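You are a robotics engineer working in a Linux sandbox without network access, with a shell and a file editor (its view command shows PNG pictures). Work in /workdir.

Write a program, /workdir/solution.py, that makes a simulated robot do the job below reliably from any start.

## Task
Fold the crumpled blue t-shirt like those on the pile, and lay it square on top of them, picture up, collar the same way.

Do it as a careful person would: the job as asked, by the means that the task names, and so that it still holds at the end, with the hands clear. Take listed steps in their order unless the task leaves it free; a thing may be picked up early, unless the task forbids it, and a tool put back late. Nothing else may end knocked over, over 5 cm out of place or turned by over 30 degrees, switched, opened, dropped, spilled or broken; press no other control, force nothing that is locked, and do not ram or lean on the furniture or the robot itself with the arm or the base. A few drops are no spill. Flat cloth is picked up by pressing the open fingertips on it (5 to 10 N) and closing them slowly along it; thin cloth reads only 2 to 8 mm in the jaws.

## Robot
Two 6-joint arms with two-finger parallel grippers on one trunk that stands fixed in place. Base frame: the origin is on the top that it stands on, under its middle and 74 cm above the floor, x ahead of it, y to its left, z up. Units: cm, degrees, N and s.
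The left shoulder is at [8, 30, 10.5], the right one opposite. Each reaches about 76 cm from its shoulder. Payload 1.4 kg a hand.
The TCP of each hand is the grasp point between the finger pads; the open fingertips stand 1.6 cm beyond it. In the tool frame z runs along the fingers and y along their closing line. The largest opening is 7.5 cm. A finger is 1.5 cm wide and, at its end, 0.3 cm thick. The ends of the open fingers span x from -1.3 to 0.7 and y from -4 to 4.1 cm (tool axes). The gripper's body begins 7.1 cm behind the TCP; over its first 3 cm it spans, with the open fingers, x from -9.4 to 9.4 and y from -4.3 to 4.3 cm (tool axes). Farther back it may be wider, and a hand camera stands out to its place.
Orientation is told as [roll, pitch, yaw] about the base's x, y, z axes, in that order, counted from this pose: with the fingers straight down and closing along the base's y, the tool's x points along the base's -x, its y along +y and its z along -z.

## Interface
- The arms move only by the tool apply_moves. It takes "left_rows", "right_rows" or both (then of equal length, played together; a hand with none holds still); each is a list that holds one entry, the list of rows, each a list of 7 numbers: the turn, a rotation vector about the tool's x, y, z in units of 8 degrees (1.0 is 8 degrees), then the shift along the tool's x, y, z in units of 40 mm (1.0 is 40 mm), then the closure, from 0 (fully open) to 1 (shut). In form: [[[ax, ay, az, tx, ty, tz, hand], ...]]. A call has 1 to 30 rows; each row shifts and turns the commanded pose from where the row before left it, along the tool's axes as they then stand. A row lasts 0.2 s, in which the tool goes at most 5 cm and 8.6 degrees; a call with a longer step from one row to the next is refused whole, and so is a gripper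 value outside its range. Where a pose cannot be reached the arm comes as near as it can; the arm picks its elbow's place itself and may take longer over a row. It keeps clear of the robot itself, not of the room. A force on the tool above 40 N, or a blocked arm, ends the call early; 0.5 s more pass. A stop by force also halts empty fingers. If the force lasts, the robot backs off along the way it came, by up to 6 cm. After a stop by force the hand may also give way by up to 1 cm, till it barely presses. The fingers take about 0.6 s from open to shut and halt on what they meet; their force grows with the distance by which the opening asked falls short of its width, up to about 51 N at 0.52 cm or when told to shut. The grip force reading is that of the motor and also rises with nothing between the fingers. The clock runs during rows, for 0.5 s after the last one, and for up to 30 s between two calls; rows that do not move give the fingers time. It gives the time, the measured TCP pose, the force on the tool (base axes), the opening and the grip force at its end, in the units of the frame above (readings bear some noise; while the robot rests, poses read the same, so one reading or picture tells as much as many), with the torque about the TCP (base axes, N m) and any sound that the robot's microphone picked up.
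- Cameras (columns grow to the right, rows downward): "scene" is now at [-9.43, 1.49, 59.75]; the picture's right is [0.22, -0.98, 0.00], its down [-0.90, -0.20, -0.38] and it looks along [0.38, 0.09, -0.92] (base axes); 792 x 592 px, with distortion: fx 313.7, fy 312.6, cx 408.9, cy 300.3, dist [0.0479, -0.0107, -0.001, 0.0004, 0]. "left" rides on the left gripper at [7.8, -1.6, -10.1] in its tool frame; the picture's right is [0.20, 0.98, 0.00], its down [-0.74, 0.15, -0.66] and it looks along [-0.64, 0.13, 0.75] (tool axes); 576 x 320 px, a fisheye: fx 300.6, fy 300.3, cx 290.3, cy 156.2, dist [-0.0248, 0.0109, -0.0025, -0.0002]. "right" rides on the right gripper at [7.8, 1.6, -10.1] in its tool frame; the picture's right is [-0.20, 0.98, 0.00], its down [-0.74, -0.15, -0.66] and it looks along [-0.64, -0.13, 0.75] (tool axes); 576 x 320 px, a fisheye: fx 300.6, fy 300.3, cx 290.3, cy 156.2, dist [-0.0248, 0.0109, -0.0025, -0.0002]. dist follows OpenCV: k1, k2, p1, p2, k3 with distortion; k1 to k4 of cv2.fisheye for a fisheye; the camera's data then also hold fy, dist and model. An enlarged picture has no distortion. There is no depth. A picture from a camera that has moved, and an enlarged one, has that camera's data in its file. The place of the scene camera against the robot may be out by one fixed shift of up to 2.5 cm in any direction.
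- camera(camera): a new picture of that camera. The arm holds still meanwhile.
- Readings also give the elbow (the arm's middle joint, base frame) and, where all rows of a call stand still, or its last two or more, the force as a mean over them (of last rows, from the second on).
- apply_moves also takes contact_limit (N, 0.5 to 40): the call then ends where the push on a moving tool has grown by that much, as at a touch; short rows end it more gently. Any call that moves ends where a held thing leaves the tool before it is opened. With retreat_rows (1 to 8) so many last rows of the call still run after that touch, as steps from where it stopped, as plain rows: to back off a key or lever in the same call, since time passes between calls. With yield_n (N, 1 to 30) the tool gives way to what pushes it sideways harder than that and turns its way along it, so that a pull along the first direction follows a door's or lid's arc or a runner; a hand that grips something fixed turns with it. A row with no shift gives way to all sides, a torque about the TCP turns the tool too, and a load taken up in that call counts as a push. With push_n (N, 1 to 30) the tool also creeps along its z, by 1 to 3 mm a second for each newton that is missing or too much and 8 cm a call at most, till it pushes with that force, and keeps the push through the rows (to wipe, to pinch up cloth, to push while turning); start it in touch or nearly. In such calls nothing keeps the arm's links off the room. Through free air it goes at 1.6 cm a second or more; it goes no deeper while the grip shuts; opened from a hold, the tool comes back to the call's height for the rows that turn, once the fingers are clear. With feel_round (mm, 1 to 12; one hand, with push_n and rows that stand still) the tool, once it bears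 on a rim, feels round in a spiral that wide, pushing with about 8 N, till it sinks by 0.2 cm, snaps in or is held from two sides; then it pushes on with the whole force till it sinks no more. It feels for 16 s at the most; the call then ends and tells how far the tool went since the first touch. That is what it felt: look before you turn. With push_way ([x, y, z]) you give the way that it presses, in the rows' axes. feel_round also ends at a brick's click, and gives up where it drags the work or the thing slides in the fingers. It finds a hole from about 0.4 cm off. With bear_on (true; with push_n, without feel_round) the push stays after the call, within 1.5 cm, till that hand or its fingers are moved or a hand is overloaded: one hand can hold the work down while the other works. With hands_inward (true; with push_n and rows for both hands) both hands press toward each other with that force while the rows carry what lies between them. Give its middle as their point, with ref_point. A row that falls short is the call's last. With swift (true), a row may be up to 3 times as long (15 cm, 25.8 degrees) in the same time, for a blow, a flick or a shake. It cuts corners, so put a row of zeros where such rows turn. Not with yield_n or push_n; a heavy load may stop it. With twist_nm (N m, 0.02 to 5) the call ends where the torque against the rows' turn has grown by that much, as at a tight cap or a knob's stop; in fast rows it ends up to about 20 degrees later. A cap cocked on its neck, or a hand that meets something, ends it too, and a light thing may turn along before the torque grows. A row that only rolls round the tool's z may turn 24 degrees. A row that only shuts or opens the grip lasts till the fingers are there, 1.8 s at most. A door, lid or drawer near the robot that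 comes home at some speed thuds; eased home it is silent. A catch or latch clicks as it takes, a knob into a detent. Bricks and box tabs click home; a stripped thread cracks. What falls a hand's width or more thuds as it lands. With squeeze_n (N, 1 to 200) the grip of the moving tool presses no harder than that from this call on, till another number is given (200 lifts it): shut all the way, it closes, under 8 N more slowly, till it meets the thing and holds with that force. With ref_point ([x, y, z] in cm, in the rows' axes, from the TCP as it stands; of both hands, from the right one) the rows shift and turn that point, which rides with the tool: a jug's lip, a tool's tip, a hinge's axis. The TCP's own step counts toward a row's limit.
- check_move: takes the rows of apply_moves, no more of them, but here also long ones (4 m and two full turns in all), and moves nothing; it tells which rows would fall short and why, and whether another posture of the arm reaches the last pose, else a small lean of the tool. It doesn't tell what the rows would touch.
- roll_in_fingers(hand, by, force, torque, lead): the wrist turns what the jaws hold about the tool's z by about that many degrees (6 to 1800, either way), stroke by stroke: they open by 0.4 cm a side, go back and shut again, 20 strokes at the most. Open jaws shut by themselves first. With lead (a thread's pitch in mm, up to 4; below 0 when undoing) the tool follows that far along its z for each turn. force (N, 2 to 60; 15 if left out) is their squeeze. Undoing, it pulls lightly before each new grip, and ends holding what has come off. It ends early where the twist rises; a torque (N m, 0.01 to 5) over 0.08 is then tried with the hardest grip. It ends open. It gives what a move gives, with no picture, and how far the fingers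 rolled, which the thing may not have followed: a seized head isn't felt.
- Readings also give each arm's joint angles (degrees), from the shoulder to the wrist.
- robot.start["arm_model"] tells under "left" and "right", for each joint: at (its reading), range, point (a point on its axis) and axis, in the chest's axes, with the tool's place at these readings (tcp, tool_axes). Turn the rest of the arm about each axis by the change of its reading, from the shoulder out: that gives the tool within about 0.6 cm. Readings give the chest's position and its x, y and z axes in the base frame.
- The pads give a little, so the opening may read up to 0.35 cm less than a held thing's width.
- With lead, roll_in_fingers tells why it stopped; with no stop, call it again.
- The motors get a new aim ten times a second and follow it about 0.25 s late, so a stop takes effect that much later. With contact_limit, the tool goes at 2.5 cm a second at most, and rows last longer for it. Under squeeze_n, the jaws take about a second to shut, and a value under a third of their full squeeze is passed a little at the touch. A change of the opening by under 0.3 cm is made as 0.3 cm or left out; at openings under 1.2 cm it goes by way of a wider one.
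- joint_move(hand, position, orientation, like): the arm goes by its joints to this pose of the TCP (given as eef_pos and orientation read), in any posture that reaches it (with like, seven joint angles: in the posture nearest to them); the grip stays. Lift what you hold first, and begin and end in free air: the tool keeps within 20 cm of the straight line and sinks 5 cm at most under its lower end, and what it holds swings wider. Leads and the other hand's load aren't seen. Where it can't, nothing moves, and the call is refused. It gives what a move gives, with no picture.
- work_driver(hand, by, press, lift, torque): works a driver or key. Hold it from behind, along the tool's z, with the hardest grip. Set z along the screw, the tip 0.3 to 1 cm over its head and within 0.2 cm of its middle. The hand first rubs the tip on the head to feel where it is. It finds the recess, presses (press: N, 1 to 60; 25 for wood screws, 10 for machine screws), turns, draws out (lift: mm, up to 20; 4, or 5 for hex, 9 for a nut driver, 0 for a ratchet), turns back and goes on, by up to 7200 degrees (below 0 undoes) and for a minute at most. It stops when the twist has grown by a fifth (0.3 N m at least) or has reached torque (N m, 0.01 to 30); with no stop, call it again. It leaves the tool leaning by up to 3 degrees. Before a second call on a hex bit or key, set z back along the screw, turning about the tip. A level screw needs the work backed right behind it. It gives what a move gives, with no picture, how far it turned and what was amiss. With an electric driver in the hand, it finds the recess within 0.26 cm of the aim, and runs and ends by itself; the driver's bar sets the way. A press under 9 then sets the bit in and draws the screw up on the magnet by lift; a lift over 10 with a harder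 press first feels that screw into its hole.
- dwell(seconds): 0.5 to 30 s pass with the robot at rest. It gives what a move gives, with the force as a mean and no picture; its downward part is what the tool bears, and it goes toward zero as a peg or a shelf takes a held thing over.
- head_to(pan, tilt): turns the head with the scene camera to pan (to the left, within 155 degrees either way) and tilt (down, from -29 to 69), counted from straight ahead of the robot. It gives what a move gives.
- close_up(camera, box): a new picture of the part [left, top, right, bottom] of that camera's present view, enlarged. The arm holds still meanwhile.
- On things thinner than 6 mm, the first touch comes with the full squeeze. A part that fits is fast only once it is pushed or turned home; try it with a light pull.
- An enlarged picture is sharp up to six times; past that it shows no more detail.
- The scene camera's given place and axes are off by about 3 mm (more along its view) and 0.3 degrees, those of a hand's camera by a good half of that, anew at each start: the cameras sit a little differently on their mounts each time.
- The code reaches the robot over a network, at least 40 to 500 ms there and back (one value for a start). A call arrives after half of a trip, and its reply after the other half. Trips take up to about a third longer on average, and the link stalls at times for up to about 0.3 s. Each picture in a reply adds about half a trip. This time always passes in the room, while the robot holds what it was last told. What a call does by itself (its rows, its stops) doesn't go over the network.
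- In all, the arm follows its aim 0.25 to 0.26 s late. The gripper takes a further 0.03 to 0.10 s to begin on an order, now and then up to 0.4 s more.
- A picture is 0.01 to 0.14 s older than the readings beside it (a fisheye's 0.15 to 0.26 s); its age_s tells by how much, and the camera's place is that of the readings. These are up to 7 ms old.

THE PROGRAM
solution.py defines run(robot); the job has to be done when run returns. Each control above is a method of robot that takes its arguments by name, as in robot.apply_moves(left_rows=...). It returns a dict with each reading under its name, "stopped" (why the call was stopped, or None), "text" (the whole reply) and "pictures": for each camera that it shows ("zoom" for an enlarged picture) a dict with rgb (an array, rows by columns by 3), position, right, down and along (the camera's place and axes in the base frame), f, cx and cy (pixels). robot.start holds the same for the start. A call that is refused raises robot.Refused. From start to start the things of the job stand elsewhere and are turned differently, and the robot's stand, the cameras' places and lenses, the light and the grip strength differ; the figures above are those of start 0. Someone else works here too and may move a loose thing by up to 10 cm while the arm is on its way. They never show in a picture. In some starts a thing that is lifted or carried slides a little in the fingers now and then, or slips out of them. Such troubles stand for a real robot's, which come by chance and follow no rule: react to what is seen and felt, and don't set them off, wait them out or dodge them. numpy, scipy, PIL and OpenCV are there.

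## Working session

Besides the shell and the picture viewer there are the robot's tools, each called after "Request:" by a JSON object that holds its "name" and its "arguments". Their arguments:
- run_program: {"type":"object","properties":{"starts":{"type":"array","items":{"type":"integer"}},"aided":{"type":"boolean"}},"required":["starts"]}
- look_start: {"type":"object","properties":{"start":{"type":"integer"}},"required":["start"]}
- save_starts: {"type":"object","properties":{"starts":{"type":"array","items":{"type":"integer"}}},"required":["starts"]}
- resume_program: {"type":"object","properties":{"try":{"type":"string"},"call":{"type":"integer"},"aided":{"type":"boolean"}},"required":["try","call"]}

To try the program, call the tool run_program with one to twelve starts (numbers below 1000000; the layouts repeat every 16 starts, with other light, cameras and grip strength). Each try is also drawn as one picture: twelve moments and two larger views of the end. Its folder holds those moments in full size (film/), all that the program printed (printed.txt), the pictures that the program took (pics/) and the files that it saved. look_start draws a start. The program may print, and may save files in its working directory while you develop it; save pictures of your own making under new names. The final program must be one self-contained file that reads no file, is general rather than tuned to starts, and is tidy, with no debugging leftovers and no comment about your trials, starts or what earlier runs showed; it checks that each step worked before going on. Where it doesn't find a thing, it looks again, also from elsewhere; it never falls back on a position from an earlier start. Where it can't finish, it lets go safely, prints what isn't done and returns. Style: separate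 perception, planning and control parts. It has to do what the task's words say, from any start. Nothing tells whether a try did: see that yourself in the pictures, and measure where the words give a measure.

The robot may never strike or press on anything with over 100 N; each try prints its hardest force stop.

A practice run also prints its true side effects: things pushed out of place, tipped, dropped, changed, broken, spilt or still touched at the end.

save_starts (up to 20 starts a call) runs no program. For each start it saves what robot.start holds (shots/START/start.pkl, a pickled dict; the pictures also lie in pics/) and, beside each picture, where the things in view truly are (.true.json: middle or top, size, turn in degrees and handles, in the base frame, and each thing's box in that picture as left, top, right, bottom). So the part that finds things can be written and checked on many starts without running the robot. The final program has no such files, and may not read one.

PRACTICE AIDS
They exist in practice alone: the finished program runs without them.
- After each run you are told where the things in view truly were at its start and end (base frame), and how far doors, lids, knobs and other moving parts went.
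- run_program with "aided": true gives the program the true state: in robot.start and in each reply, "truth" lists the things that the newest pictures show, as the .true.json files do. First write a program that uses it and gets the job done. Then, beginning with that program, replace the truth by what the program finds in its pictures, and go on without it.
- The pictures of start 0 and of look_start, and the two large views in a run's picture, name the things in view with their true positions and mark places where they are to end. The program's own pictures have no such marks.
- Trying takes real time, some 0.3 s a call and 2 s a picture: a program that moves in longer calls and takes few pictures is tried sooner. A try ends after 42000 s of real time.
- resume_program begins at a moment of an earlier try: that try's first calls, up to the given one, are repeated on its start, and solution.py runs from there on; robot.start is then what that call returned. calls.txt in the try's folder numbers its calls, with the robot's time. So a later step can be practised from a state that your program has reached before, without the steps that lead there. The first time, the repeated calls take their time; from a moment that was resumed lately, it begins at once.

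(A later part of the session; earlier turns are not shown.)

```bash
cd /workdir && cat src/d_steps.py
```

```text
# ======================================================================
# Planning: where to take the cloth and how to lay it
# ======================================================================

class CreasePlanner:
    """Chooses grasps and the way points of each laying. It moves nothing."""

    EDGE_GAP, PILE_GAP = 1.5, 4.2
    TUCK_ATTITUDES = {True: {"left": (-197, 0, 8), "right": (-10, 0, -20)}, False: {"left": (-180, 0, -10), "right": (15, 0, 10)}}

    def __init__(self, motion):
        self.motion, self.room, self.failed = motion, motion.room, []

    def crowding(self, points, margin, gap):
        """How badly cloth at these places would hang over the table's edge or lie on the pile."""
        return (shortfall(self.room.table.margin(points), margin) + shortfall(self.room.pile.distance(points), gap)).sum(-1)

    def grasp(self, side, xy, yaw, turn=180.0):
        """The cost and the grasp at xy that is easiest with this yaw, or with it turned by multiples of turn."""
        azimuth = self.motion.azimuth(side, xy)
        yaws = azimuth + wrap(yaw + turn * np.arange(round(360 / turn)) - azimuth)
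        poses = np.array([[*xy, self.room.floor(xy), a, lean, 0, 1] for a in yaws for lean in (0, -20, 20, 40)])
        costs = self.motion.trouble({side: poses}) + ((poses[:, 3] - azimuth) / 120) ** 2 + np.abs(poses[:, 4]) / 200
        return costs.min() + shortfall(self.room.table.margin(xy), 2.5), (xy, poses[costs.argmin(), 3:6])

    def best_grasp(self, side, sight, merit, depth=2.6):
        """The grasp behind the point of the outline that has the most merit, is in reach and has not just failed."""
        merit = np.where(sight.free, merit, -np.inf)
        for _ in range(40):
            index = merit.argmax()
            xy = sight.inside(index, depth)
            cost, grasp = self.grasp(side, xy, heading(xy - sight.outline.points[index]))
            if cost < 1.5 and np.isfinite(merit[index]) and all(norm(xy - place) > 2 for place in self.failed):
                return grasp
            merit[norm(sight.outline.points - sight.outline.points[index]) < 1.5] = -np.inf
        raise Setback(f"no edge of the shirt is in reach of the {side} hand")

    def loose_end(self, sight, laid_out):
        """A hand and its grasp on a sleeve's end, or on the near end of a laid-out hem. The red side belongs in the right hand."""
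        offsets = sight.outline.points - sight.centre
        if laid_out:
            side = "right" if sight.print.stripes else "left"
            return side, self.best_grasp(side, sight, offsets @ unit(-135))
        stitched = ndimage.uniform_filter1d(np.minimum(sight.outline.stitch, 0.06), 44, mode="wrap")
        return "right", self.best_grasp("right", sight, stitched + 0.0008 * norm(offsets))

    def off_pile(self):
        """The hand that reaches the shirt on the pile best, and its grasp."""
        pile = self.room.pile
        options = [(*self.grasp(side, xy, pile.up, 90), side) for side in SIDES for xy in pile.centre + [[0, 0], [-4, 4], [4, 4]] @ pile.axes.T]
        cost, grasp, side = min(options, key=lambda option: option[0] + 3 * any(norm(option[1][0] - place) < 2 for place in self.failed))
        return side, grasp

    def tail(self, side, sight, held):
        """The grasp on the end that is farthest from the held place."""
        return self.best_grasp(side, sight, norm(sight.outline.points - held))

    @staticmethod
    def depth(sight, ends):
        """How far each point of the outline lies beyond the line between the ends that the shirt was laid by."""
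        return np.where(sight.free, (sight.outline.points - ends["right"]) @ unit(heading(ends["left"] - ends["right"]) - 90), 0)

    def apex_merit(self, sight, ends, keeper):
        """Is largest at the corner of the lower edge that is farthest from the keeper's end."""
        depth = self.depth(sight, ends)
        lower = np.minimum(depth - 0.7 * depth.max(), 0)
        return norm(sight.outline.points - ends[keeper]) + 0.5 * depth + 4 * lower + sight.outline.bend(2.0) / 30

    def keeper(self, sight, ends):
        """The hand whose end is to be kept, while the other one takes a corner of the lower edge."""
        return max(SIDES, key=lambda side: self.apex_merit(sight, ends, side).max())

    def apex(self, sight, ends, held):
        """The grasps on the keeper's end, unless that is still held, and on the corner that is farthest from it."""
        keeper = held[0] if held else self.keeper(sight, ends)
        grasps = {OTHER[keeper]: self.best_grasp(OTHER[keeper], sight, self.apex_merit(sight, ends, keeper))}
        if not held:
            offsets, outward = sight.outline.points - ends[keeper], unit(heading(ends[keeper] - ends[OTHER[keeper]]))
            grasps[keeper] = self.best_grasp(keeper, sight, offsets @ outward - 0.5 * norm(offsets))
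        return grasps

    def hem_grasps(self, hem):
        """Both hands' grasps on the hem's corners; None where they are out of reach."""
        along = (hem[1] - hem[0]) / norm(hem[1] - hem[0])
        inward = turn2(90) @ along
        right, left = sorted([hem[0] + 2.5 * along + 2.3 * inward, hem[1] - 2.5 * along + 2.3 * inward], key=lambda xy: xy[1])
        normal = heading(left - right) - 90
        options = {"right": self.grasp("right", right, normal + 25, 360), "left": self.grasp("left", left, normal - 25, 360)}
        return None if max(cost for cost, _ in options.values()) > 1.5 else {side: option[1] for side, option in options.items()}

    @staticmethod
    def pair(stations, span, attitudes):
        """Way points for two hands so far apart, from stations (middle, z, heading from the right hand to the left)."""
        return {side: [goal(middle + sign * span / 2 * unit(line), z, np.add(attitudes[side], [line, 0, 0])) for middle, z, line in stations]
                for side, sign in (("left", 1), ("right", -1))}

    def trail(self, side, place):
        """One hand lets the shirt hang, and then draws it out across the table."""
        sign = 1 if side == "right" else -1
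        marks = np.array([[9, 19 * sign], [0, -21 * sign]])
        lane = min((np.array(shift, float) for shift in itertools.product(range(19, 26), range(0, 5))),
                   key=lambda shift: self.crowding(shift + marks, 4, 1) + ((shift - [24, 0]) ** 2) @ [0.05, 0.1])
        way = [goal(lane + [dx, sign * y], z, (sign * 60, 30, 0))
               for dx, y, z in ((0, 8, 38.5), (0, 18.5, 51.5), (0, 18.5, 43.5), (-1, -15.5, 6.5), (-1, -19.5, 2.1))]
        return {side: [goal(place[:2], max(place[2], self.room.floor(place[:2]) + 13.5))] + way[:2]}, {side: way[2:]}

    def lane(self):
        """Where along y the hem of a hanging shirt has the most room in front of the robot."""
        return min(np.arange(-6.0, 8.0, 0.5), key=lambda y: self.crowding(np.array([[30.5, y - 16], [30.5, y + 16]]), 6, 4) + y * y / 20)

    def hang(self, places):
        """Both hands lift the shirt clear of the table."""
        span, middle = norm(places["left"] - places["right"]), (places["left"] + places["right"]) / 2
        line = 90 + wrap(heading(places["left"] - places["right"]) - 90)
        return self.pair([(middle, 12.5, line), (np.array([37.5, self.lane()]), 41, 90)], span, {"left": (-115, 20, 0), "right": (-65, 20, 0)})

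    def show_tail(self, span, lower):
        """Lays the lower part of a hanging shirt flat, the farther out the lower the hands start, and gathers the rest behind it."""
        y, hanging, aside = self.lane(), {"left": (-115, 10, 0), "right": (-65, 10, 0)}, {"left": (-95, 8, -15), "right": (-85, 8, 15)}
        ways = [self.pair([(np.array([x, y]), z, 90)], min(span, most), attitudes) for x, z, most, attitudes in (
            (37.5, 38 - lower, 50, hanging), (14.3, 14.5 - lower, 38, hanging), (13, 8 - lower / 2, 35, aside), (13.5, 2.5, 35, aside))]
        return {side: [way[side][0] for way in ways] for side in SIDES}

    def spread(self, places):
        """Lets the shirt hang by its hem, turns it, and lays it flat with the collar to the left."""
        span, middle = norm(places["left"] - places["right"]), (places["left"] + places["right"]) / 2
        line = 90 + wrap(heading(places["left"] - places["right"]) - 90)
        marks = np.array([[6.8, 2], [6.8, 41], [16, 41]])
        corner = min((np.array(xy, float) for xy in itertools.product(range(13, 19), range(-25, -15))),
                     key=lambda xy: self.crowding(xy + marks, 5, 1) + ((xy - [16, -19]) ** 2).sum() / 10)
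        end, attitudes = corner + [HALF_WIDTH, 1.0], {"left": (-115, 0, 0), "right": (-65, 0, 0)}
        hang = self.pair([(middle, 16.5, line), (np.array([32, 4]), 47, 70), (end + [0, 42], 47, 0)], span, attitudes)
        lay = self.pair([(end + [0, 42], 43, 0), (end + [0, 3], 4.6, 0), (end, 1.8, 0)], span, attitudes)
        return hang, lay

    def fold_grasps(self, line, first):
        """The grasps on a fold line: the right hand at the hem, clear of the table's edge, the left one at the shoulder, clear of the pile."""
        up, inset = heading(line[1] - line[0]), np.arange(0, 4.1, 0.25)[:, None]
        hem, shoulder = line[0] + inset * unit(up), line[1] - inset * unit(up)
        hem = hem[np.argmin(shortfall(self.room.table.margin(hem), self.EDGE_GAP) + 0.01 * inset[:, 0])]
        shoulder = shoulder[np.argmin(shortfall(self.room.pile.distance(shoulder), self.PILE_GAP) + 0.01 * inset[:, 0])]
        options = {side: self.grasp(side, xy, up + self.TUCK_ATTITUDES[first][side][0], 360) for side, xy in (("right", hem), ("left", shoulder))}
        if max(cost for cost, _ in options.values()) > 3.5 or self.room.pile.distance(shoulder) < self.PILE_GAP - 1:
            return None
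        return {side: option[1] for side, option in options.items()}

    def strip_place(self, span, width):
        """Where the first fold of a strip leaves the most room for the second one: its middle and its heading."""
        bases = np.array([model.base for model in self.motion.models.values()])

        def cost(place):
            middle, up = np.array(place[:2]), place[2]
            *near, hem, shoulder = middle + (np.array([[0, -0.5], [0, 0.5], [1, -0.5], [0.9, 0.5]]) * [width, span]) @ turn2(up - 90).T
            cramped = shortfall(norm(np.array(near)[:, None] - bases), 14.5).sum() + 2 * shortfall(np.array(near)[:, 0], 14).sum()
            tight = 2 * shortfall(self.room.table.margin(hem), self.EDGE_GAP + 0.5) + shortfall(self.room.pile.distance(shoulder), self.PILE_GAP + 0.5)
            return cramped + tight + (middle - [16.5, 1.5]) ** 2 @ [0.05, 0.1] + (up - 90) ** 2 / 30

        *middle, up = min(itertools.product(np.arange(11, 20, 0.5), np.arange(-4, 8, 0.5), (87, 90, 93)), key=cost)
        return np.array(middle), up

    def tuck(self, places, width, first):
        """Lifts a fold line in over the shirt till its side hangs, and lays it outward so that the side ends up underneath.

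        Also gives the shift by which the opening hands leave the fold, where the robot leaves room for it."""
        span, middle = norm(places["left"] - places["right"]), (places["left"] + places["right"]) / 2
        line = heading(places["left"] - places["right"])
        edge, up = self.strip_place(span, width) if first else (middle, line)
        inward, attitudes = unit(up + (-90 if first else 90)), self.TUCK_ATTITUDES[first]
        stations = [(edge + s * inward, z, up) for s, z in (P["tuck1"] if first else P["tuck2"])]
        halfway = 0.6 * middle + 0.4 * stations[0][0], 0.6 * stations[0][1], line
        lay = self.pair(stations[1:], span + P["tstretch"], attitudes)
        away = np.clip(lay["left"][-1][0] - 14.5, 0, 1.5) if first else 0.0
        return self.pair([halfway, stations[0]], span, attitudes), lay, -away * inward

    @staticmethod
    def waist_grasps(strip):
        """Both hands' grasps on the line along which a strip is folded in half."""
        across = (strip.width / 2 - P["inset"]) * unit(strip.up - 90)
        return {"right": (strip.waist - across, (strip.up - 90, P["rlean"], 0)), "left": (strip.waist + across, (strip.up - 90, P["llean"], 0))}

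    def halve(self, places, strip):
        """Lifts a strip by its waist and rolls it over its hem, which stays on the table, till the lower half lies underneath.

        The packet comes to lie so far out that a slanted hand fits between it and the robot, but still on the table."""
        span, middle = norm(places["left"] - places["right"]), (places["left"] + places["right"]) / 2
        line = heading(places["left"] - places["right"])
        roll = np.multiply(P["roll"], (strip.length / 2 + P["waist"]) / 20.7)
        across, shifts = np.clip(P["out"] - middle[0], 0, 3.5), np.arange(0, 4.1, 0.25)
        corners = middle + (across + strip.width / 2) * unit(line) + (shifts[:, None] + roll[-1, 0] - 1.5) * unit(line + 90)
        middle = middle + across * unit(line) + shifts[np.argmin(shortfall(self.room.table.margin(corners), 0.5) + 0.05 * shifts)] * unit(line + 90)
        return self.pair([(middle + s * unit(line + 90), z, line) for s, z in roll], span + P["stretch"],
                         {"left": (0, P["llean"], 0), "right": (0, P["rlean"], 0)})

    @staticmethod
    def clamp_attitude(side, up, slant):
        """A hand at one side of a packet, closing across it, with the fingers slanted toward its middle."""
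        return (up - 180, 15, -slant) if side == "left" else (up, P["rcl"], -slant)

    @staticmethod
    def bite(packet, misses):
        """Where the fingertips are to hold all layers of a packet, from its middle: at its sides, short of the hem and the shoulders."""
        length = packet.size[1]
        along = min(length - 2.5, NECK_LEVEL - HEM_LEVEL - length) - P["along"] - length / 2
        return np.array([min(P["half"], packet.size[0] / 2 - 3.2), along]) - misses * np.array([0.4, 1.5])

    def clamps(self, packet, bite):
        """For each hand: where its fingertips are to meet, its attitude, and how far behind that place the bare table begins."""
        beside, clamps = packet.outline[np.abs(packet.outline[:, 1] - bite[1]) < 2, 0], {}
        for side, sign, deeper, gap in (("left", 1, P["deeper"], 0.8), ("right", -1, 0.0, 1.6)):
            across = bite[0] - deeper
            clamps[side] = (packet.centre + turn2(packet.up - 90) @ [sign * across, bite[1]], self.clamp_attitude(side, packet.up, P["slant"][side]),
                            np.clip((sign * beside).max() + gap - across, 5.8, 8.5))
        return clamps

    def stack(self, packet, bite):
        """Lifts a packet by its open end, and lays it on the pile from the fold on."""
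        pile, drop = self.room.pile, packet.size[1] / 2 + bite[1]
        centre, up = pile.centre + pile.axes @ P["shift"], packet.up + wrap(pile.up - packet.up)

        def station(centre, up, s, z, slants):
            return {side: goal(centre + turn2(up - 90) @ [sign * (bite[0] + P["widen"]), bite[1] + s], z, self.clamp_attitude(side, up, slant))
                    for side, sign, slant in zip(SIDES, (1, -1), slants)}

        lift = [station(packet.centre, packet.up, -3, 10, (15, 45)), station(packet.centre, packet.up, -8, drop + 5.5, (5, 45))]
        carry = [station(centre, up, 3.5 - drop, pile.height + drop + 2, (-10, 55))]
        lay = [station(centre, up, s, pile.height + z, slants)
               for s, z, slants in ((5 - drop, drop - 2, (0, 50)), (-3.5, 5.5, (8, 48)), (0, P["low"], (20, 45)))]
        return [{side: [stop[side] for stop in part] for side in SIDES} for part in (lift, carry, lay)]

    def strokes(self):
        """Way points (over, down, out, up) at which the shut fingers smooth the top of the pile toward its sides, collar first."""
        pile = self.room.pile
        attitudes = {"left": (wrap(pile.up - 178), 28, 5), "right": (pile.up + 2, 12, -50)}
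        return [{side: [goal(pile.centre + pile.axes @ [sign * across, along], pile.height + z, attitudes[side], 0.0)
                        for across, z in ((4.0, 6.5), (4.0, 0.3), (6.3, 0.3), (6.5, 6.5))] for side, sign in zip(SIDES, (1, -1))}
                for along in (2.0, -3.0, -7.5)]
```

```bash
cd /workdir && cat src/e_control.py
```

```text
# ======================================================================
# Control: arms and camera
# ======================================================================

OPENING = 7.5


def goal(xy=(None, None), z=None, attitude=(None, None, None), width=None):
    return xy[0], xy[1], z, *attitude, None if width is None else 1 - width / OPENING


class Setback(Exception):
    """A step did not work as planned."""


class Hands:
    """Moves the arms along planned paths and keeps track of their commanded poses."""

    PARKED = {"left": 14, "right": 0}

    def __init__(self, robot, planner):
        self.robot, self.planner, self.reading, self.pose = robot, planner, robot.start, {}
        self.astray = True
        for side in SIDES:
            self.adopt_reading(side, 1 - self.width(side) / OPENING)

    def position(self, side):
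        return self.reading[side + "_eef_pos"] + self.rotation(side).apply([0, 0, -TIP])

    def lag(self, side):
        return self.pose[side][:3] - self.position(side)

    def rotation(self, side):
        return Rotation.from_euler("xyz", self.reading[side + "_orientation"], degrees=True)

    def width(self, side):
        return self.reading[side + "_gripper_width"]

    def holds(self, side):
        return 0.08 < self.width(side) < 2.5 and self.pose[side][6] > 0.95

    def confirm(self, sides=SIDES):
        for side in sides:
            if not self.holds(side):
                raise Setback(f"the {side} hand holds nothing")

    def adopt_reading(self, side, grip):
        yaw, tilt, lean = self.rotation(side).as_euler("ZXY", degrees=True)
        azimuth = self.planner.azimuth(side, self.position(side))
        self.pose[side] = np.r_[self.position(side), azimuth + wrap(yaw - azimuth), -lean, tilt, np.clip(grip, 0, 1)]

    def rows(self, side, path):
        """The rows that lead from the commanded pose through these poses."""
        poses = np.vstack([self.pose[side], path])
        axes = tool_axes(poses[:, 3:6])
        back = axes[:-1].swapaxes(1, 2)
        turns = Rotation.from_matrix(back @ axes[1:]).as_rotvec(degrees=True) / 8
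        shifts = np.einsum("kij,kj->ki", back, np.diff(poses[:, :3] - TIP * axes[:, :, 2], axis=0)) / 4
        return [np.column_stack([turns, shifts, np.clip(poses[1:, 6], 0, 1)]).tolist()]

    def play(self, paths):
        """Runs one pose per row, and goes on after a row that fell only a little short."""
        done, count = 0, len(next(iter(paths.values())))
        while done < count:
            part = {side: path[done:done + 30] for side, path in paths.items()}
            try:
                self.reading = self.robot.apply_moves(**{side + "_rows": self.rows(side, path) for side, path in part.items()})
            except self.robot.Refused as refusal:
                raise Setback(f"a move was refused: {refusal}")
            short = np.array(re.findall(r"row (\d+): [^;]*; short by ([\d.]+) cm and ([\d.]+) deg", self.reading["text"]), float).reshape(-1, 3)
            done += int(short[:, 0].min(initial=min(30, count - done)))
            self.pose.update({side: np.array(path[done - 1]) for side, path in paths.items()})
            trace(self)  # DEV
            self.astray = self.astray or len(short) > 0 or bool(self.reading["stopped"])
            if self.reading["stopped"] or (short[:, 1:] > [1.5, 9.0]).any():
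                for side in paths:
                    self.adopt_reading(side, self.pose[side][6])
                raise Setback(self.reading["stopped"] or "a pose was out of reach")

    def reachable(self, paths):
        count = len(next(iter(paths.values())))
        picks = np.linspace(0, count - 1, min(count, 30)).round().astype(int)
        reply = self.robot.check_move(**{side + "_rows": self.rows(side, path[picks]) for side, path in paths.items()})
        if "fall short" in reply["text"]: log("   CHECK", reply["text"])  # DEV
        return "fall short" not in reply["text"]

    def move(self, ways, speed=22.0, rest=0, slack=SLACK, clearances=CLEARANCES):
        """Plans a move through the way points, with more clearance where the robot would refuse it, and runs it."""
        for clearance in clearances:
            paths = self.planner.plan(self.pose, ways, speed, clearance, slack)
            audit(self, paths)  # DEV
            if self.reachable(paths):
                break
        self.play({side: np.vstack([path] + [path[-1:]] * rest) for side, path in paths.items()})

    @staticmethod
    @contextlib.contextmanager
    def slips_allowed():
        """Goes on after a call that ended because cloth slid out of the closing fingers."""
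        try:
            yield
        except Setback as setback:
            if "left the tool" not in str(setback):
                raise

    def pinch(self, grasps, width, thinnest):
        """Presses the open fingertips on the cloth at side -> (xy, attitude) and closes them along it. Returns the places held.

        A hand that catches less than its thinnest hold tries again: harder, wider and a little nearer to the other hand."""
        places, middle, sides = {}, np.mean([xy for xy, _ in grasps.values()], 0), list(grasps)
        for effort in range(3):
            for side in sides:
                xy = grasps[side][0]
                places[side] = xy + 0.7 * effort * (middle - xy) / max(norm(middle - xy), 20.0)
            goals = {side: goal(places[side], self.pressing_level(side, places[side]) - 0.4 * effort, grasps[side][1], min(width + 0.8 * effort, 7.2))
                     for side in sides}
            with self.slips_allowed():
                if effort:
                    self.unpinch(sides, width)
                self.press_and_close(goals, 3.4 if effort else 9.5)
                sides = [side for side in sides if not self.holds(side) or (effort < 2 and self.width(side) < thinnest.get(side, 0))]
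            if not sides:
                return places
        raise Setback("the fingers caught no cloth")

    def unpinch(self, sides, width):
        """Opens the fingers along the cloth, which smooths it again."""
        self.play({side: np.array([[*self.pose[side][:2], self.pose[side][2] + 0.2 + 0.05 * k, *self.pose[side][3:6], 1 - k / 4 * width / OPENING]
                                   for k in range(1, 5)]) for side in sides})

    def pressing_level(self, side, xy):
        """The height to ask for, so that the soft arm presses the fingertips lightly on what is at xy."""
        return self.planner.room.floor(xy) - 0.55 - 0.013 * norm(xy - self.planner.models[side].base)

    def press_and_close(self, goals, height):
        for clearance in CLEARANCES:
            pressed = self.planner.settle(self.pose, goals, clearance)
            self.move({side: [pose + [0, 0, rise, 0, 0, 0, 0] for rise in (height, 3.4)] for side, pose in pressed.items()})
            turning = int(max(norm(pose[3:6] - self.pose[side][3:6]) for side, pose in pressed.items()) / 6)
            paths = {side: np.tile(pose, (10, 1)) for side, pose in pressed.items()}
            for side, path in paths.items():
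                path[:, :2] += 0.6 * np.clip(self.lag(side)[:2], -0.8, 0.8)
                path[:, 2] += 1.6, 0.7, 0.2, 0.1, 0, -0.1, 0, -0.1, 0, 0.1
                path[3:9, 6], path[9, 6] = np.linspace(path[0, 6], 1, 6), 1
                paths[side] = np.vstack([np.linspace(self.pose[side], path[0], turning + 2)[1:-1], path])
            if self.reachable(paths):
                break
        self.play(paths)

    @staticmethod
    def on_lower_tip(tip, attitude, width):
        """The pose at which the lower fingertip of a slanted hand is at this place."""
        closing = tool_axes(np.asarray(attitude, float))[:, 1]
        return np.r_[tip + closing * np.sign(closing[2]) * width / 2, attitude, 1 - width / OPENING]

    def clamp(self, bites):
        """Scoops up an edge with the lower finger of each slanted hand, as given by side -> (xy, attitude, run-up).

        The fingers first feel the table, so that they can slide on it with only a light push."""
        levels = {side: self.pressing_level(side, bite[0]) for side, bite in bites.items()}

        def pose(side, attitude, behind, rise):
            xy, wished, _ = bites[side]
            return self.on_lower_tip(raised(xy - behind * unit(wished[0] - 90), levels[side] + rise), attitude, min(P["scoop"], P["rake"] * behind))

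        def slide(steps):
            self.play({side: np.array([pose(side, self.pose[side][3:6], *step) for step in steps[side]]) for side in SIDES})

        self.move({side: [pose(side, attitude, run_up, rise) for rise in (9.5, 3.0)] for side, (_, attitude, run_up) in bites.items()},
                  clearances=CLEARANCES[1:])
        slide({side: [(bite[2], rise) for rise in (2.2, 1.2, 0.4, 0.0)] for side, bite in bites.items()})
        for side in SIDES:
            levels[side] += np.clip(-self.lag(side)[2] - P["press"][side], -0.3, 1.5)
        with self.slips_allowed():
            slide({side: [(behind, 0.0) for behind in (*np.linspace(bite[2], 3.2, 7), 2.6, 2.0, 1.4, 0.9, 0.6)] + [(0.35, 0.05), (0.15, 0.1)]
                   for side, bite in bites.items()})
        slide(dict.fromkeys(SIDES, [(0.0, 0.2), (0.0, 0.25)]))

    def unclamp(self):
        """Opens the slanted hands as far as their holds swell, and draws the lower fingers out from under the cloth."""
        ways = {}
        for side, pose in self.pose.items():
            wider = np.clip(5 * self.width(side) / P["unclamp"][side][-1][2], 1, 1.8)
            ways[side] = [tuple(self.on_lower_tip(pose[:3] + raised(behind * unit(pose[3] + 90), rise), pose[3:6], wider * width))
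                          for behind, rise, width in P["unclamp"][side]]
        self.move(ways, speed=5)

    def stroke(self, ways):
        """Sets the fingertips down and draws them along with a light push. An arm that stays too high is asked lower."""
        self.move({side: way[:1] for side, way in ways.items()}, speed=16)
        self.move({side: way[1:2] for side, way in ways.items()}, speed=9)
        deeper = {side: [0, 0, np.clip(-self.lag(side)[2] - 1.0, 0, 1.3), 0, 0, 0, 0] for side in ways}
        self.move({side: [tuple(np.subtract(point, deeper[side])) for point in way[1:3]] for side, way in ways.items()}, speed=4)
        self.move({side: way[3:] for side, way in ways.items()}, speed=12)

    def stretch(self, most):
        """Moves the hands apart in steps till the cloth between them is taut, or they are so far apart."""
        while True:
            span = self.pose["left"][:3] - self.pose["right"][:3]
            step, before = min(3.0, most - norm(span)), norm(self.position("left") - self.position("right"))
            if step < 1.5:
                return
            shift = np.r_[span / norm(span) * step / 4, np.zeros(4)]
            self.play({"left": self.pose["left"] + [shift, 2 * shift], "right": self.pose["right"] - [shift, 2 * shift]})
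            after = norm(self.position("left") - self.position("right"))
            if norm(span) + step - after > 3.0 and after - before < 0.6 * step:
                self.play({"left": self.pose["left"] - [shift], "right": self.pose["right"] + [shift]})
                return

    def lower(self, sides):
        """Brings what the hands hold down to the table, well inside of its edge."""
        room, ways = self.planner.room, {}
        for side in sides:
            xy = self.pose[side][:2] - max(0, 12 - room.table.margin(self.pose[side][:2])) * room.table.edge[:2]
            ways[side] = [goal(xy, min(self.pose[side][2], room.floor(xy) + 6))]
        with contextlib.suppress(Setback):
            self.move(ways, speed=14)

    def release(self, sides=SIDES, width=3.5, away=(0.0, 0.0)):
        """Opens the hands while they rise a little and draw away by this shift."""
        ways = {side: [(*self.pose[side][:3] + share * np.r_[away, 0.4], *self.pose[side][3:6], min(self.pose[side][6], 1 - opening / OPENING))
                       for share, opening in ((0.1, width / 2), (0.6, width), (1.0, width))] for side in sides}
        if any(away):
            self.move(ways, speed=4)
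        else:
            self.play({side: np.array(way) for side, way in ways.items()})

    def park(self, sides=SIDES):
        """Takes the open hands up and out of the camera's view. After a cut-off move, their commanded poses are set anew."""
        self.move({side: [goal(z=max(self.pose[side][2], self.planner.room.floor(self.pose[side][:2]) + 9.5), width=4.0),
                          goal(self.planner.models[side].base + 19.5 * unit(self.PARKED[side]), 20.5, (self.PARKED[side], 20, 0))] for side in sides})
        if self.astray:
            for side in sides:
                axes = tool_axes(self.pose[side][3:6])
                self.reading = self.robot.joint_move(hand=side, position=(self.pose[side][:3] - TIP * axes[:, 2]).tolist(),
                                                     orientation=Rotation.from_matrix(axes * [-1, 1, -1]).as_euler("xyz", degrees=True).tolist())
                trace(self)  # DEV
            self.astray = len(sides) < len(SIDES)


class Eye:
    """Takes enlarged pictures with the head's camera and corrects the camera's place."""

    def __init__(self, robot):
        self.robot, self.shift, self.wide = robot, np.zeros(3), None

    def aim(self, pan, tilt):
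        self.robot.head_to(pan=pan, tilt=tilt)
        self.wide = self.robot.camera(camera="scene")["pictures"]["scene"]

    def shoot(self, low, high):
        """A picture of the part of the table between these corners."""
        corners = raised(np.array(list(itertools.product(*zip(low, high)))), 0.0)
        pixels = project({key: np.asarray(value) for key, value in self.wide.items()}, corners - self.shift)
        limit = np.array(self.wide["rgb"].shape[1::-1]) - 1
        box = np.r_[np.clip(pixels.min(0) - 8, 0, limit - 40), np.clip(pixels.max(0) + 8, 40, limit)]
        picture = self.robot.close_up(camera="scene", box=[int(v) for v in box])["pictures"]["zoom"]
        picture = {key: np.asarray(value) for key, value in picture.items()}
        return dict(picture, position=picture["position"] + self.shift)

    def calibrate(self):
        shift = camera_shift(self.shoot((-2, -30), (14, 30)))
        if shift is not None:
            self.shift = self.shift + shift
        return shift is not None
```

```bash
cd /workdir && cat src/a_head.py src/c_shirt.py
```

```text
import contextlib
import itertools
import re
from collections import namedtuple

import cv2
import numpy as np
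from scipy import ndimage, optimize, spatial
from scipy.spatial.transform import Rotation

SIDES = ("left", "right")
OTHER = {"left": "right", "right": "left"}


def unit(degrees):
    a = np.radians(degrees)
    return np.stack([np.cos(a), np.sin(a)], -1)


def heading(v):
    return np.degrees(np.arctan2(v[..., 1], v[..., 0]))


def wrap(degrees, period=360.0):
    return (degrees + period / 2) % period - period / 2


def norm(v):
    return np.linalg.norm(v, axis=-1)


def turn2(degrees):
    c, s = unit(degrees)
    return np.array([[c, -s], [s, c]])


def segment_distance(p, a, b):
    ab = b - a
    t = np.clip(((p - a) * ab).sum(-1) / ((ab * ab).sum(-1) + 1e-9), 0, 1)
    return norm(p - a - t[..., None] * ab)


# ======================================================================
# Perception: the shirt
# ======================================================================

# The flat shirt, measured from the middle of its print: across (toward the orange stripe) and toward the collar.
HALF_WIDTH = 16.0
SIDE_EDGE = 15.0
HEM_LEVEL = -26.0
NECK_HALF = 4.9
NECK_LEVEL = 16.9
WAIST_LEVEL = -5.6
HEM_INSET = 2.7

Strip = namedtuple("Strip", "waist up width length")
Packet = namedtuple("Packet", "centre up size outline")


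class Outline:
    """The closed edge of a patch of cloth, counter-clockwise in even steps, with its corners and stitched stretches."""

    STEP = 0.25

    def __init__(self, view, cloth):
        contour = max(cv2.findContours(cloth.astype(np.uint8), cv2.RETR_EXTERNAL, cv2.CHAIN_APPROX_NONE)[0], key=len)
        raw = ndimage.gaussian_filter1d(view.low + contour[:, 0, ::-1] / view.scale, 1.5, axis=0, mode="wrap")
        if cv2.contourArea(raw.astype(np.float32), oriented=True) < 0:
            raw = raw[::-1]
        length = np.r_[0, np.cumsum(norm(np.diff(raw, axis=0)))]
        self.points = np.stack([np.interp(np.arange(0, length[-1], self.STEP), length, column) for column in raw.T], 1)
        self.inward = unit(heading(self.ahead(0.75) - self.ahead(-0.75)) + 90)
        self.stitch = self.stitching(view)

    def ahead(self, distance):
        return np.roll(self.points, -round(distance / self.STEP), 0)

    def bend(self, reach):
        """By how many degrees the edge turns at each point, between the points so far before and after it."""
        return wrap(heading(self.ahead(reach) - self.points) - heading(self.points - self.ahead(-reach)))

    def stitching(self, view):
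        """How much darker a thin line is, that runs beside the edge as the seam of a hem does."""
        depths = np.arange(0.5, 2.5, 0.1)
        shade = np.log(view.at(view.colour[..., 1:].mean(-1), self.points[:, None] + depths[:, None] * self.inward[:, None]) + 0.02)
        shade = ndimage.gaussian_filter(shade, (2.0, 0.7), mode=("wrap", "nearest"))
        line = np.minimum(shade[:, :-8], shade[:, 8:]) - shade[:, 4:-4]
        return ndimage.gaussian_filter1d(np.clip(line.max(1), 0, 0.12), 4, mode="wrap")

    def corners(self):
        bend = self.bend(2.0)
        return np.nonzero((bend > 40) & (bend == ndimage.maximum_filter1d(bend, 13, mode="wrap")))[0]


class Sight:
    """The shirt as it lies on the table."""

    def __init__(self, view, cloth, room):
        self.view, self.cloth, self.outline, self.print = view, cloth, Outline(view, cloth), Print(view, cloth)
        points = self.outline.points
        self.free = (room.table.margin(points) > 1.0) & ~room.pile.hides(points, 1.6)
        self.area, self.centre = cloth.sum() / view.scale ** 2, view.xy[cloth].mean(0)

    def inside(self, index, depth):
        """The place on the cloth that lies so deep behind this point of the outline."""
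        near = self.view.xy[self.cloth & (norm(self.view.xy - self.outline.points[index]) < depth + 1.5)]
        way = near.mean(0) - self.outline.points[index]
        return self.outline.points[index] + depth * way / norm(way)

    def hem(self, whole=True):
        """The right and left end of a straight, stitched edge on the far side. A whole hem shows both of its square corners."""
        outline, found = self.outline, []
        for first, last in itertools.permutations(outline.corners(), 2):
            stretch = (first + np.arange((last - first) % len(outline.points) + 1)) % len(outline.points)
            ends = outline.points[[first, last]]
            chord, inward = norm(ends[1] - ends[0]), heading(ends[1] - ends[0]) + 90
            bow = np.abs((outline.points[stretch] - ends[0]) @ unit(inward)).max()
            if not (24 < chord < 33.5 and len(stretch) * outline.STEP < 1.055 * chord and bow < 2.6 and abs(wrap(inward - 180)) < 25):
                continue
            flanks = heading(np.array([outline.ahead(-3.5)[first], outline.ahead(3.5)[last]]) - ends)
            square = chord > 27.5 and np.abs(wrap(flanks - inward)).max() < 30 and self.free[stretch].all()
            if (square or not whole) and np.minimum(outline.stitch[stretch] / 0.035, 1).mean() > 0.25:
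                found.append((chord, ends))
        return max(found, key=lambda edge: edge[0])[1] if found else None


class Figure:
    """A shirt that lies face up, measured in the frame of its print: across (toward the orange stripe) and toward the collar."""

    def __init__(self, sight):
        self.sight, self.origin, self.up = sight, sight.print.centre, sight.print.up
        self.near = self.far = None
        folds = [self.edge(facing, across, (HEM_LEVEL + 2, 10)) for facing, across in ((180, (-12.5, -6)), (0, (6, 12.5)))]
        folds = [fold for fold in itertools.takewhile(lambda fold: len(fold) > 90, folds)]
        if folds:
            self.up -= np.degrees(np.arctan(np.mean([np.polyfit(fold[:, 1], fold[:, 0], 1)[0] for fold in folds])))
            self.near = np.median(self.edge(180, (-13.5, -5), (HEM_LEVEL + 2, 10))[:, 0])
        if len(folds) == 2:
            self.far = np.median(self.edge(0, (5, 13.5), (HEM_LEVEL + 2, 10))[:, 0])

    def points(self):
        return (self.sight.outline.points - self.origin) @ turn2(self.up - 90)

    def place(self, across, along):
        return self.origin + turn2(self.up - 90) @ [across, along]

    def edge(self, facing, across, along):
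        """The free points of the outline in a window that face this way (0: to the orange side)."""
        points, outward = self.points(), heading(-self.sight.outline.inward) - self.up + 90
        inside = ((points > [across[0], along[0]]) & (points < [across[1], along[1]])).all(1)
        return points[inside & self.sight.free & (np.abs(wrap(outward - facing)) < 50)]

    def neck(self, sign):
        """The sharp corner at one side of the collar (sign 1: the orange side), or where the print says it should be."""
        points, expected = self.points(), np.array([sign * NECK_HALF, NECK_LEVEL])
        away = np.abs(points - expected)
        merit = np.where(self.sight.free & (away[:, 0] < 4.5), self.sight.outline.bend(1.25) - away @ [3, 12], 0)
        return points[merit.argmax()] if merit.max() > 12 else expected

    def line(self, sign, low, high):
        """The ends of the fold line at the hem and at the shoulder, so far from the cloth's middle; None if it lies badly."""
        side = self.edge(90 - 90 * sign, sorted([sign * 10.5, sign * 20]), (HEM_LEVEL + 2, -2))
        if len(side) < 20:
            return None
        side = side[side[:, 1] < side[:, 1].min() + 10]
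        across = sign * (np.percentile(sign * side[:, 0], 75) - SIDE_EDGE + low)
        hem = self.edge(-90, (across - 5, across + 3), (HEM_LEVEL - 3, HEM_LEVEL + 3))
        if len(hem) < 8:
            return None
        shoulder = self.neck(sign) + [sign * (high - NECK_HALF), -3.0 - 0.35 * (high - NECK_HALF)]
        return self.place(across, np.median(hem[:, 1]) + HEM_INSET), self.place(*shoulder)

    def fold_line(self):
        """The line along which the next side is to be folded under: first the red one, then the orange one."""
        if self.near is None:
            return self.line(-1, *P["near"])
        return self.line(1, *P["far"]) if self.far is None and self.points()[:, 0].min() > self.near - 3.5 else None

    def strip(self, width):
        """The waist, heading and width of a shirt whose sides are both neatly folded under; else None."""
        if self.far is None:
            return None
        points, middle = self.points(), (self.near + self.far) / 2
        hem, neck = np.median(points[(points[:, 1] < -15) & (np.abs(points[:, 0] - middle) < 6), 1]), points[:, 1].max()
        sticking_out = max(points[:, 0].max() - self.far, self.near - points[:, 0].min(), hem - points[:, 1].min())
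        log("   strip", np.array([self.near, self.far, hem, neck, sticking_out]))  # DEV
        if abs(self.far - self.near - width) > 2.5 or abs(middle) > 2 or sticking_out > 2 or abs(neck - hem - NECK_LEVEL + HEM_LEVEL) > 3:
            return None
        return Strip(self.place(middle, (neck + hem) / 2 + P["waist"]), self.up, self.far - self.near, neck - hem)

    def packet(self, size):
        """The middle, heading, size and outline of a shirt that is folded neatly to about this size; else None."""
        near, far = (self.edge(facing, across, (WAIST_LEVEL + 1, 11)) for facing, across in ((180, (-12.5, -5)), (0, (5, 13))))
        fold = self.edge(-90, (-6, 6), (WAIST_LEVEL - 4, WAIST_LEVEL + 4))
        if min(len(near), len(far), len(fold)) < 30:
            return None
        askew = np.arctan(np.mean([np.polyfit(side[:, 1], side[:, 0], 1)[0] for side in (near, far)]))
        self.up -= np.degrees(askew)
        near, far, fold = (points @ turn2(np.degrees(askew)).T for points in (near, far, fold))
        points = self.points()
        low, high = np.array([np.median(near[:, 0]), np.median(fold[:, 1])]), np.array([np.median(far[:, 0]), points[:, 1].max()])
        sticking_out = np.r_[low - points.min(0), points.max(0) - high].max()
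        log("   packet", low, high, sticking_out, self.up)  # DEV
        high[0] -= 0.5
        if np.abs(high - low - size).max() > 3.5 or sticking_out > 2.5:
            return None
        return Packet(self.place(*(low + high) / 2), self.up, high - low, points - (low + high) / 2)


class Stacked:
    """The shirt on the pile: where its print lies against that of the pile, and how far any cloth stands out beyond the pile."""

    def __init__(self, view, pile):
        cloth = min(view.patches(view.cloth, 100), key=lambda patch: norm(view.xy[patch] - pile.centre).min(), default=view.cloth)
        self.print = Print(view, cloth)
        levels = np.linspace(0, view.z, 9)
        self.overhang = np.min([pile.distance(view.on_level(view.xy[cloth], z)) for z in levels], 0).max(initial=0)
        if self.print.whole:
            self.turn = wrap(self.print.up - pile.up)
            self.offset = (self.print.centre - pile.print_centre) @ pile.axes

    def fault(self):
        """What is amiss, in words; None if the shirt lies well."""
        if not self.print.whole:
            return "its picture does not show whole"
        if abs(self.turn) > 9:
            return "it lies askew"
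        if self.overhang > 3.0 or np.abs(self.offset).max() > 3.0:
            return "it stands out beyond the pile"
        return None
```

```bash
cd /workdir && cat dev/devtools.py dev/mk.sh dev/x.py dev/y.py dev/sk.py dev/st.py
```

```text
import time, json, pickle
np.set_printoptions(precision=1, suppress=True, linewidth=220)
T0 = time.time()
def log(*a):
    with open("log.txt", "a") as f: print(*a, file=f)
def truth(h):
    t = h.reading.get('truth')
    if t:
        t = t['things'] if isinstance(t, dict) else t
        x = [x for x in t if x['name'] == 'blue t-shirt']
        if x: h.sh = x[0]
    return getattr(h, 'sh', None)
def trace(h):
    import traceback
    a = h.reading
    names = [f.name for f in traceback.extract_stack()[:-2] if f.filename.endswith('solution.py')][-2:]
    L = f"[{'>'.join(names)}] t={a['t']} w={time.time()-T0:.0f} " + (f"STOP {a['stopped']} " if a['stopped'] else "")
    for k in SIDES:
        L += f"| {k[0]} {h.position(k)} e{h.position(k) - h.pose[k][:3]} a{h.pose[k][3:6].round().astype(int)} F{a[k + '_force'][2]} w{a[k + '_gripper_width']} "
    x = truth(h)
    if x: L += f"\n      H{x['own_corners'][:2]} S{x['own_corners'][2:]} N{x['neck']} open {x['lies_open']} top {x['top_z']} C{x['corners']}".replace(", ", ",")
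    log(L)
    extra = [l for l in a["text"].split("\n") if not l.startswith(("t:", "left_", "right_", "chest", "head pan", "left joints allow", "right joints allow"))]
    if any(extra): log("   TEXT", extra, a.get("left_joint angles"), a.get("right_joint angles"))
    with open("states.txt", "a") as f: print(repr(str(a["t"])), ":", {k: h.pose[k].round(4).tolist() for k in SIDES}, ",", file=f)
def audit(h, paths):
    n = len(next(iter(paths.values())))
    tr = h.planner.trouble({k: paths.get(k, np.tile(h.pose[k], (n, 1))) for k in SIDES})
    if tr.max() > 0.6: log(f"   audit trouble {tr.max():.1f} at row {tr.argmax()} of {n}")
def restore(job):
    h = job.hands; st = globals().get("STATES", {})
    ts = [t for t in st if float(t) <= h.reading.get("t", 0) + 1e-6]
    if ts:
        t = max(ts, key=float)
        for k in SIDES:
            h.pose[k] = np.array(st[t][k])
            if globals().get("OLD_TCP"): h.pose[k][:3] += TIP * tool_axes(h.pose[k][3:6])[:, 2]
        log("state restored", t)
    if "OLD_PILE" in globals():
        old = Pile.__new__(Pile); old.__dict__.update({k: np.array(v) if isinstance(v, list) else v for k, v in OLD_PILE.items()})
        real = find_pile
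        globals()["find_pile"] = lambda view, known=None: real(view, known or old) or old
        init = Table.__init__
        def patched(self, picture): init(self, picture); self.edge = np.array(OLD_EDGE)
        Table.__init__ = patched
    shoot = job.eye.shoot
    def spy(low, high):
        job.last = getattr(job, 'last', [])[-1:] + [(shoot(low, high), low, high)]; return job.last[-1][0]
    job.eye.shoot = spy
COUNT = [0]
class Done(Exception): pass
run0 = run
def run(robot):
    try: run0(robot)
    except Done: pass
def keep(job, sight):
    job.sight = sight; COUNT[0] += 1
    pickle.dump(dict(pics=job.last, white=job.room.table.white, edge=job.room.table.edge, pile=vars(job.room.pile), truth=truth(job.hands), t=job.hands.reading['t'], ends=getattr(job, 'ends', None)), open(f"look{COUNT[0]:02d}.pkl", "wb"))
def mark(job, label, grasps, sight=None):
    log("==", COUNT[0], label, {k: (np.asarray(g[0]), np.asarray(g[1])) for k, g in grasps.items()}, "t", job.hands.reading['t'])
    with open("marks.txt", "a") as f: print(json.dumps([COUNT[0], label, {k: [*map(float, g[0]), *map(float, g[1])] for k, g in grasps.items()}]), file=f)
    if label in P.get("stop", ()): raise Done()
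def enough(job): return job.hands.reading['t'] - job.hands.robot.start.get('t', 0) > LIMIT

def snap(job):
    if P.get("snap", 1):
        xy = (job.hands.pose["left"][:2] + job.hands.pose["right"][:2]) / 2
        job.hands.robot.camera(camera="scene")
P = dict(vroll=10, roll=[(9, 16.8), (2, 17.2), (-4.5, 15.6), (-10.5, 11), (-14.5, 5.5), (-17, 2.5)], out=25.5, rcl=10, waist=-0.1, half=5.5, along=4.2, deeper=0.5, press=dict(left=0.9, right=0.45), slant=dict(left=22, right=28), low=1.5, widen=1.2, scoop=7.0, rake=2.2, shift=np.array([0.15, 0.0]), slide=dict(left=np.zeros(2), right=np.array([0.3, 0.2])), unclamp=dict(right=[(0, 0.2, 1.5), (0, 0.5, 3), (0.5, 0.7, 3.5), (3.5, 0.8, 3.5), (5.5, 1.5, 3.5)], left=[(0.7, 0, 1.5), (1.6, 0, 3), (3.2, 0.1, 3), (4.5, 0.6, 3), (6.5, 1.0, 3)]), near=(6.9, 7.4), far=(7.3, 8.0), slack=(14, 11, 24), topen=4.6, taway=1.5, tstretch=0.8, tuck1=[(30.5, 33), (25.5, 21.5), (9, 4.5), (4.5, 2.0), (0.5, 1.2)], tuck2=[(14, 15.5), (6.5, 4.6), (3, 2.0), (-1.0, 1.2)], inset=2.2, rlean=42, llean=-10, open=7.0, vcarry=16, vlay=11, release=3.0, stretch=0.8, snap=0, force=None)

def inspect(job):
    h, pile = job.hands, job.room.pile
    u, v = pile.axes.T
    t = truth(h)
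    if t: log("RESULT corners", ((np.array(t["corners"])[:, :2] - pile.centre) @ pile.axes).tolist(), "top", t["top_z"], t)
    job.eye.shoot(pile.centre - 15, pile.centre + 15)
    if not P.get("inspect", 1): return
    try:
        h.move({"right": [goal(pile.centre - 19 * u - 4 * v, 9, (pile.up - 90, 35, 0), 7.5)]}); h.robot.camera(camera="right")
        h.move({"right": [goal(pile.centre - 22 * v - 6 * u, 12, (pile.up - 30, 25, 0))]}); h.robot.camera(camera="right")
        h.park(["right"])
        h.move({"left": [goal(pile.centre + 19 * v - 2 * u, 10, (pile.up - 175, 25, 0), 7.5)]}); h.robot.camera(camera="left")
        h.park(["left"])
    except Setback as e: log("inspect", e)
#!/bin/bash
# mk.sh limit [extra.py] [try]
cd /workdir/dev
{ cat ../src/a_head.py ../src/b_view.py ../src/c_shirt.py ../src/d_motion.py ../src/d_steps.py ../src/e_control.py ../src/g_job.py devtools.py; echo "STEPS = 40"; echo "LIMIT = $1"
if [ -n "$3" ]; then echo "STATES = {"; cat ../runs/$3/states.txt; echo "}"
python3 - <<PY
import pickle,numpy as np,glob
n="$3".split('_')[1]
f=sorted(glob.glob('../runs/$3/look01.pkl'))[0]
print("OLD_PILE =", {k:(v.tolist() if isinstance(v,np.ndarray) else float(v)) for k,v in pickle.load(open(f,'rb'))['pile'].items()})
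print("OLD_EDGE =", pickle.load(open(f,'rb'))['edge'].tolist())
PY
fi; if [ -n "$2" ]; then cat $2; fi; } > ../solution.py; python3 -m py_compile ../solution.py; date
def snap(job): pass
P["stop"] = ("off",)
P["force"] = "forced"
STATES = {}
P["inspect"] = 0
P["scoop"] = 7.3
def snap(job): pass
def shot(job):
    pile = job.room.pile
    job.eye.shoot(*job.AREA); job.eye.shoot(pile.centre - 22, pile.centre + 22); keep(job, None); mark(job, "review", {})
def inspect(job):
    h, pile = job.hands, job.room.pile
    def at(x, y, z): return {side: goal(pile.centre + pile.axes @ [sign * x, y], pile.height + z, job.steps.clamp_attitude(side, pile.up, slant), 0.0) for side, sign, slant in zip(SIDES, (1, -1), (20, 40))}
    def go(pts, speed): h.move({side: [at(*p)[side] for p in pts] for side in SIDES}, speed=speed)
    for y, z in ((-7.5, 0.3), (-1, 0.3)):
        go([(4, y, 9), (4, y, 4)], 22)
        go([(4, y, z)], 8)
        go([(6.3, y, z)], 4)
        go([(6.5, y, 5)], 8)
        h.park(); shot(job)
    raise Done()
# sk.py run_glob : the packet and the hands in the pile's frame, from laying on
import sys,re,glob,pickle,numpy as np
np.set_printoptions(precision=1,suppress=True,linewidth=220,sign=' ',floatmode='fixed')
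def arr(s): return np.array(s.replace(',',' ').replace('[',' ').replace(']',' ').split(),float)
for r in sorted(sum([glob.glob('/workdir/runs/'+p) for p in sys.argv[1].split(',')],[]),key=lambda r:[int(x) for x in re.findall(r'\d+',r)]):
    T=open(r+'/log.txt').read()
    if 'stack>move' not in T: continue
    L=T[T.index('[stack>move'):].split('\n'); pile=pickle.load(open(r+'/look01.pkl','rb'))['pile']
    true=min([(42.7,21.7),(46.2,25.2),(53.3,32.3)],key=lambda c:np.linalg.norm(pile['centre']-c)); a_=np.radians(46); A=np.array([[np.cos(a_),-np.sin(a_)],[np.sin(a_),np.cos(a_)]])
    f=lambda p:(p[...,:2]-true)@A
    print(r[-11:],'pile error',f(pile['centre']),round(pile['up']-136,1)); n=0
    for a,b in zip(L,L[1:]):
        if a.startswith('=='): break
        if not a.startswith('[') or 'H[' not in b: continue
        name=a[1:a.index(']')]; n+=1
        l,rr=[arr(x) for x in re.findall(r'\| [lr] (\[[^]]*\])',a)]; el,er=[arr(x) for x in re.findall(r' e(\[[^]]*\])',a)]; F=re.findall(r' F([-\d.]+) ',a)
        if n<3 or (len(sys.argv)<3 and min(l[2],rr[2])>8.5 and not name.startswith('park')): continue
        H=arr(re.search(r'H(\[\[.*?\]\])',b).group(1)).reshape(2,3); N=arr(re.search(r'N(\[.*?\])',b).group(1)); C=f(arr(re.search(r'C(\[\[.*?\]\])',b).group(1)).reshape(4,3))
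        o=np.argsort(C[:,1]); bot,top=[C[i[np.argsort(C[i,0])]] for i in (o[:2],o[2:])]
        print(f"  {name[:7]:7s} L{f(l)} {l[2]-4.2:4.1f} e{(el[:2]@A)[0]:4.1f} F{F[0]:>4s} R{f(rr)} {rr[2]-4.2:4.1f} e{(er[:2]@A)[0]:4.1f} F{F[1]:>4s} | fold {bot[:,0]} y{bot[:,1]} open {top[:,0]} N{f(N)} H{f(H)[:,0]} top {float(re.search(r'top ([0-9.]+)',b).group(1))-4.2:.1f}")
import sys
args=sys.argv[1:]; sys.argv=sys.argv[:1]
src=open('/workdir/dev/see.py').read().split("if __name__")[0]; exec(src)
ims=[];names=[]
for pat in args:
  for r in sorted(glob.glob('/workdir/runs/'+pat),key=lambda r:[int(x) for x in re.findall(r'\d+',r)]):
    for k,ms in marks(r).items():
      if not any(l in('done','review') for l,_ in ms): continue
      d=pickle.load(open(f'{r}/look{k:02d}.pkl','rb')); room=objs(d); pile=room.pile; pic,lo,hi=d['pics'][-1]
      v=TopView(pic,room.table,lo,hi,10,pile.height+FRESH_HEIGHT); S=Stacked(v,pile); t=d['truth']
      print(r[-12:],k,S.print.whole,'over',round(S.overhang,1),*((f'turn {S.turn:.1f} off',S.offset,'size',S.print.size) if S.print.whole else ()), *(() if not t else ('| true c',(np.array(t['centre'][:2])-pile.centre)@pile.axes,'corners',((np.array(t['corners'])[:,:2]-pile.centre)@pile.axes).round(1).tolist(),'top',t['top_z'])))
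      im=img(v,300)
      box=pile.centre+(np.array([[1,1],[1,-1],[-1,-1],[-1,1]])*[9.45,11.45])@pile.axes.T
      cv2.polylines(im,[np.array([px(v,p) for p in box])],True,(0,255,255),1)
      if t:
        for c in t['corners']: cv2.circle(im,px(v,c),3,(0,0,255),-1)
      ims.append(im[40:400,40:400]); names.append(r.split('/')[-1].replace('_start','s')+f'#{k}')
sheet(ims,min(len(ims),5),1.0,names)
```

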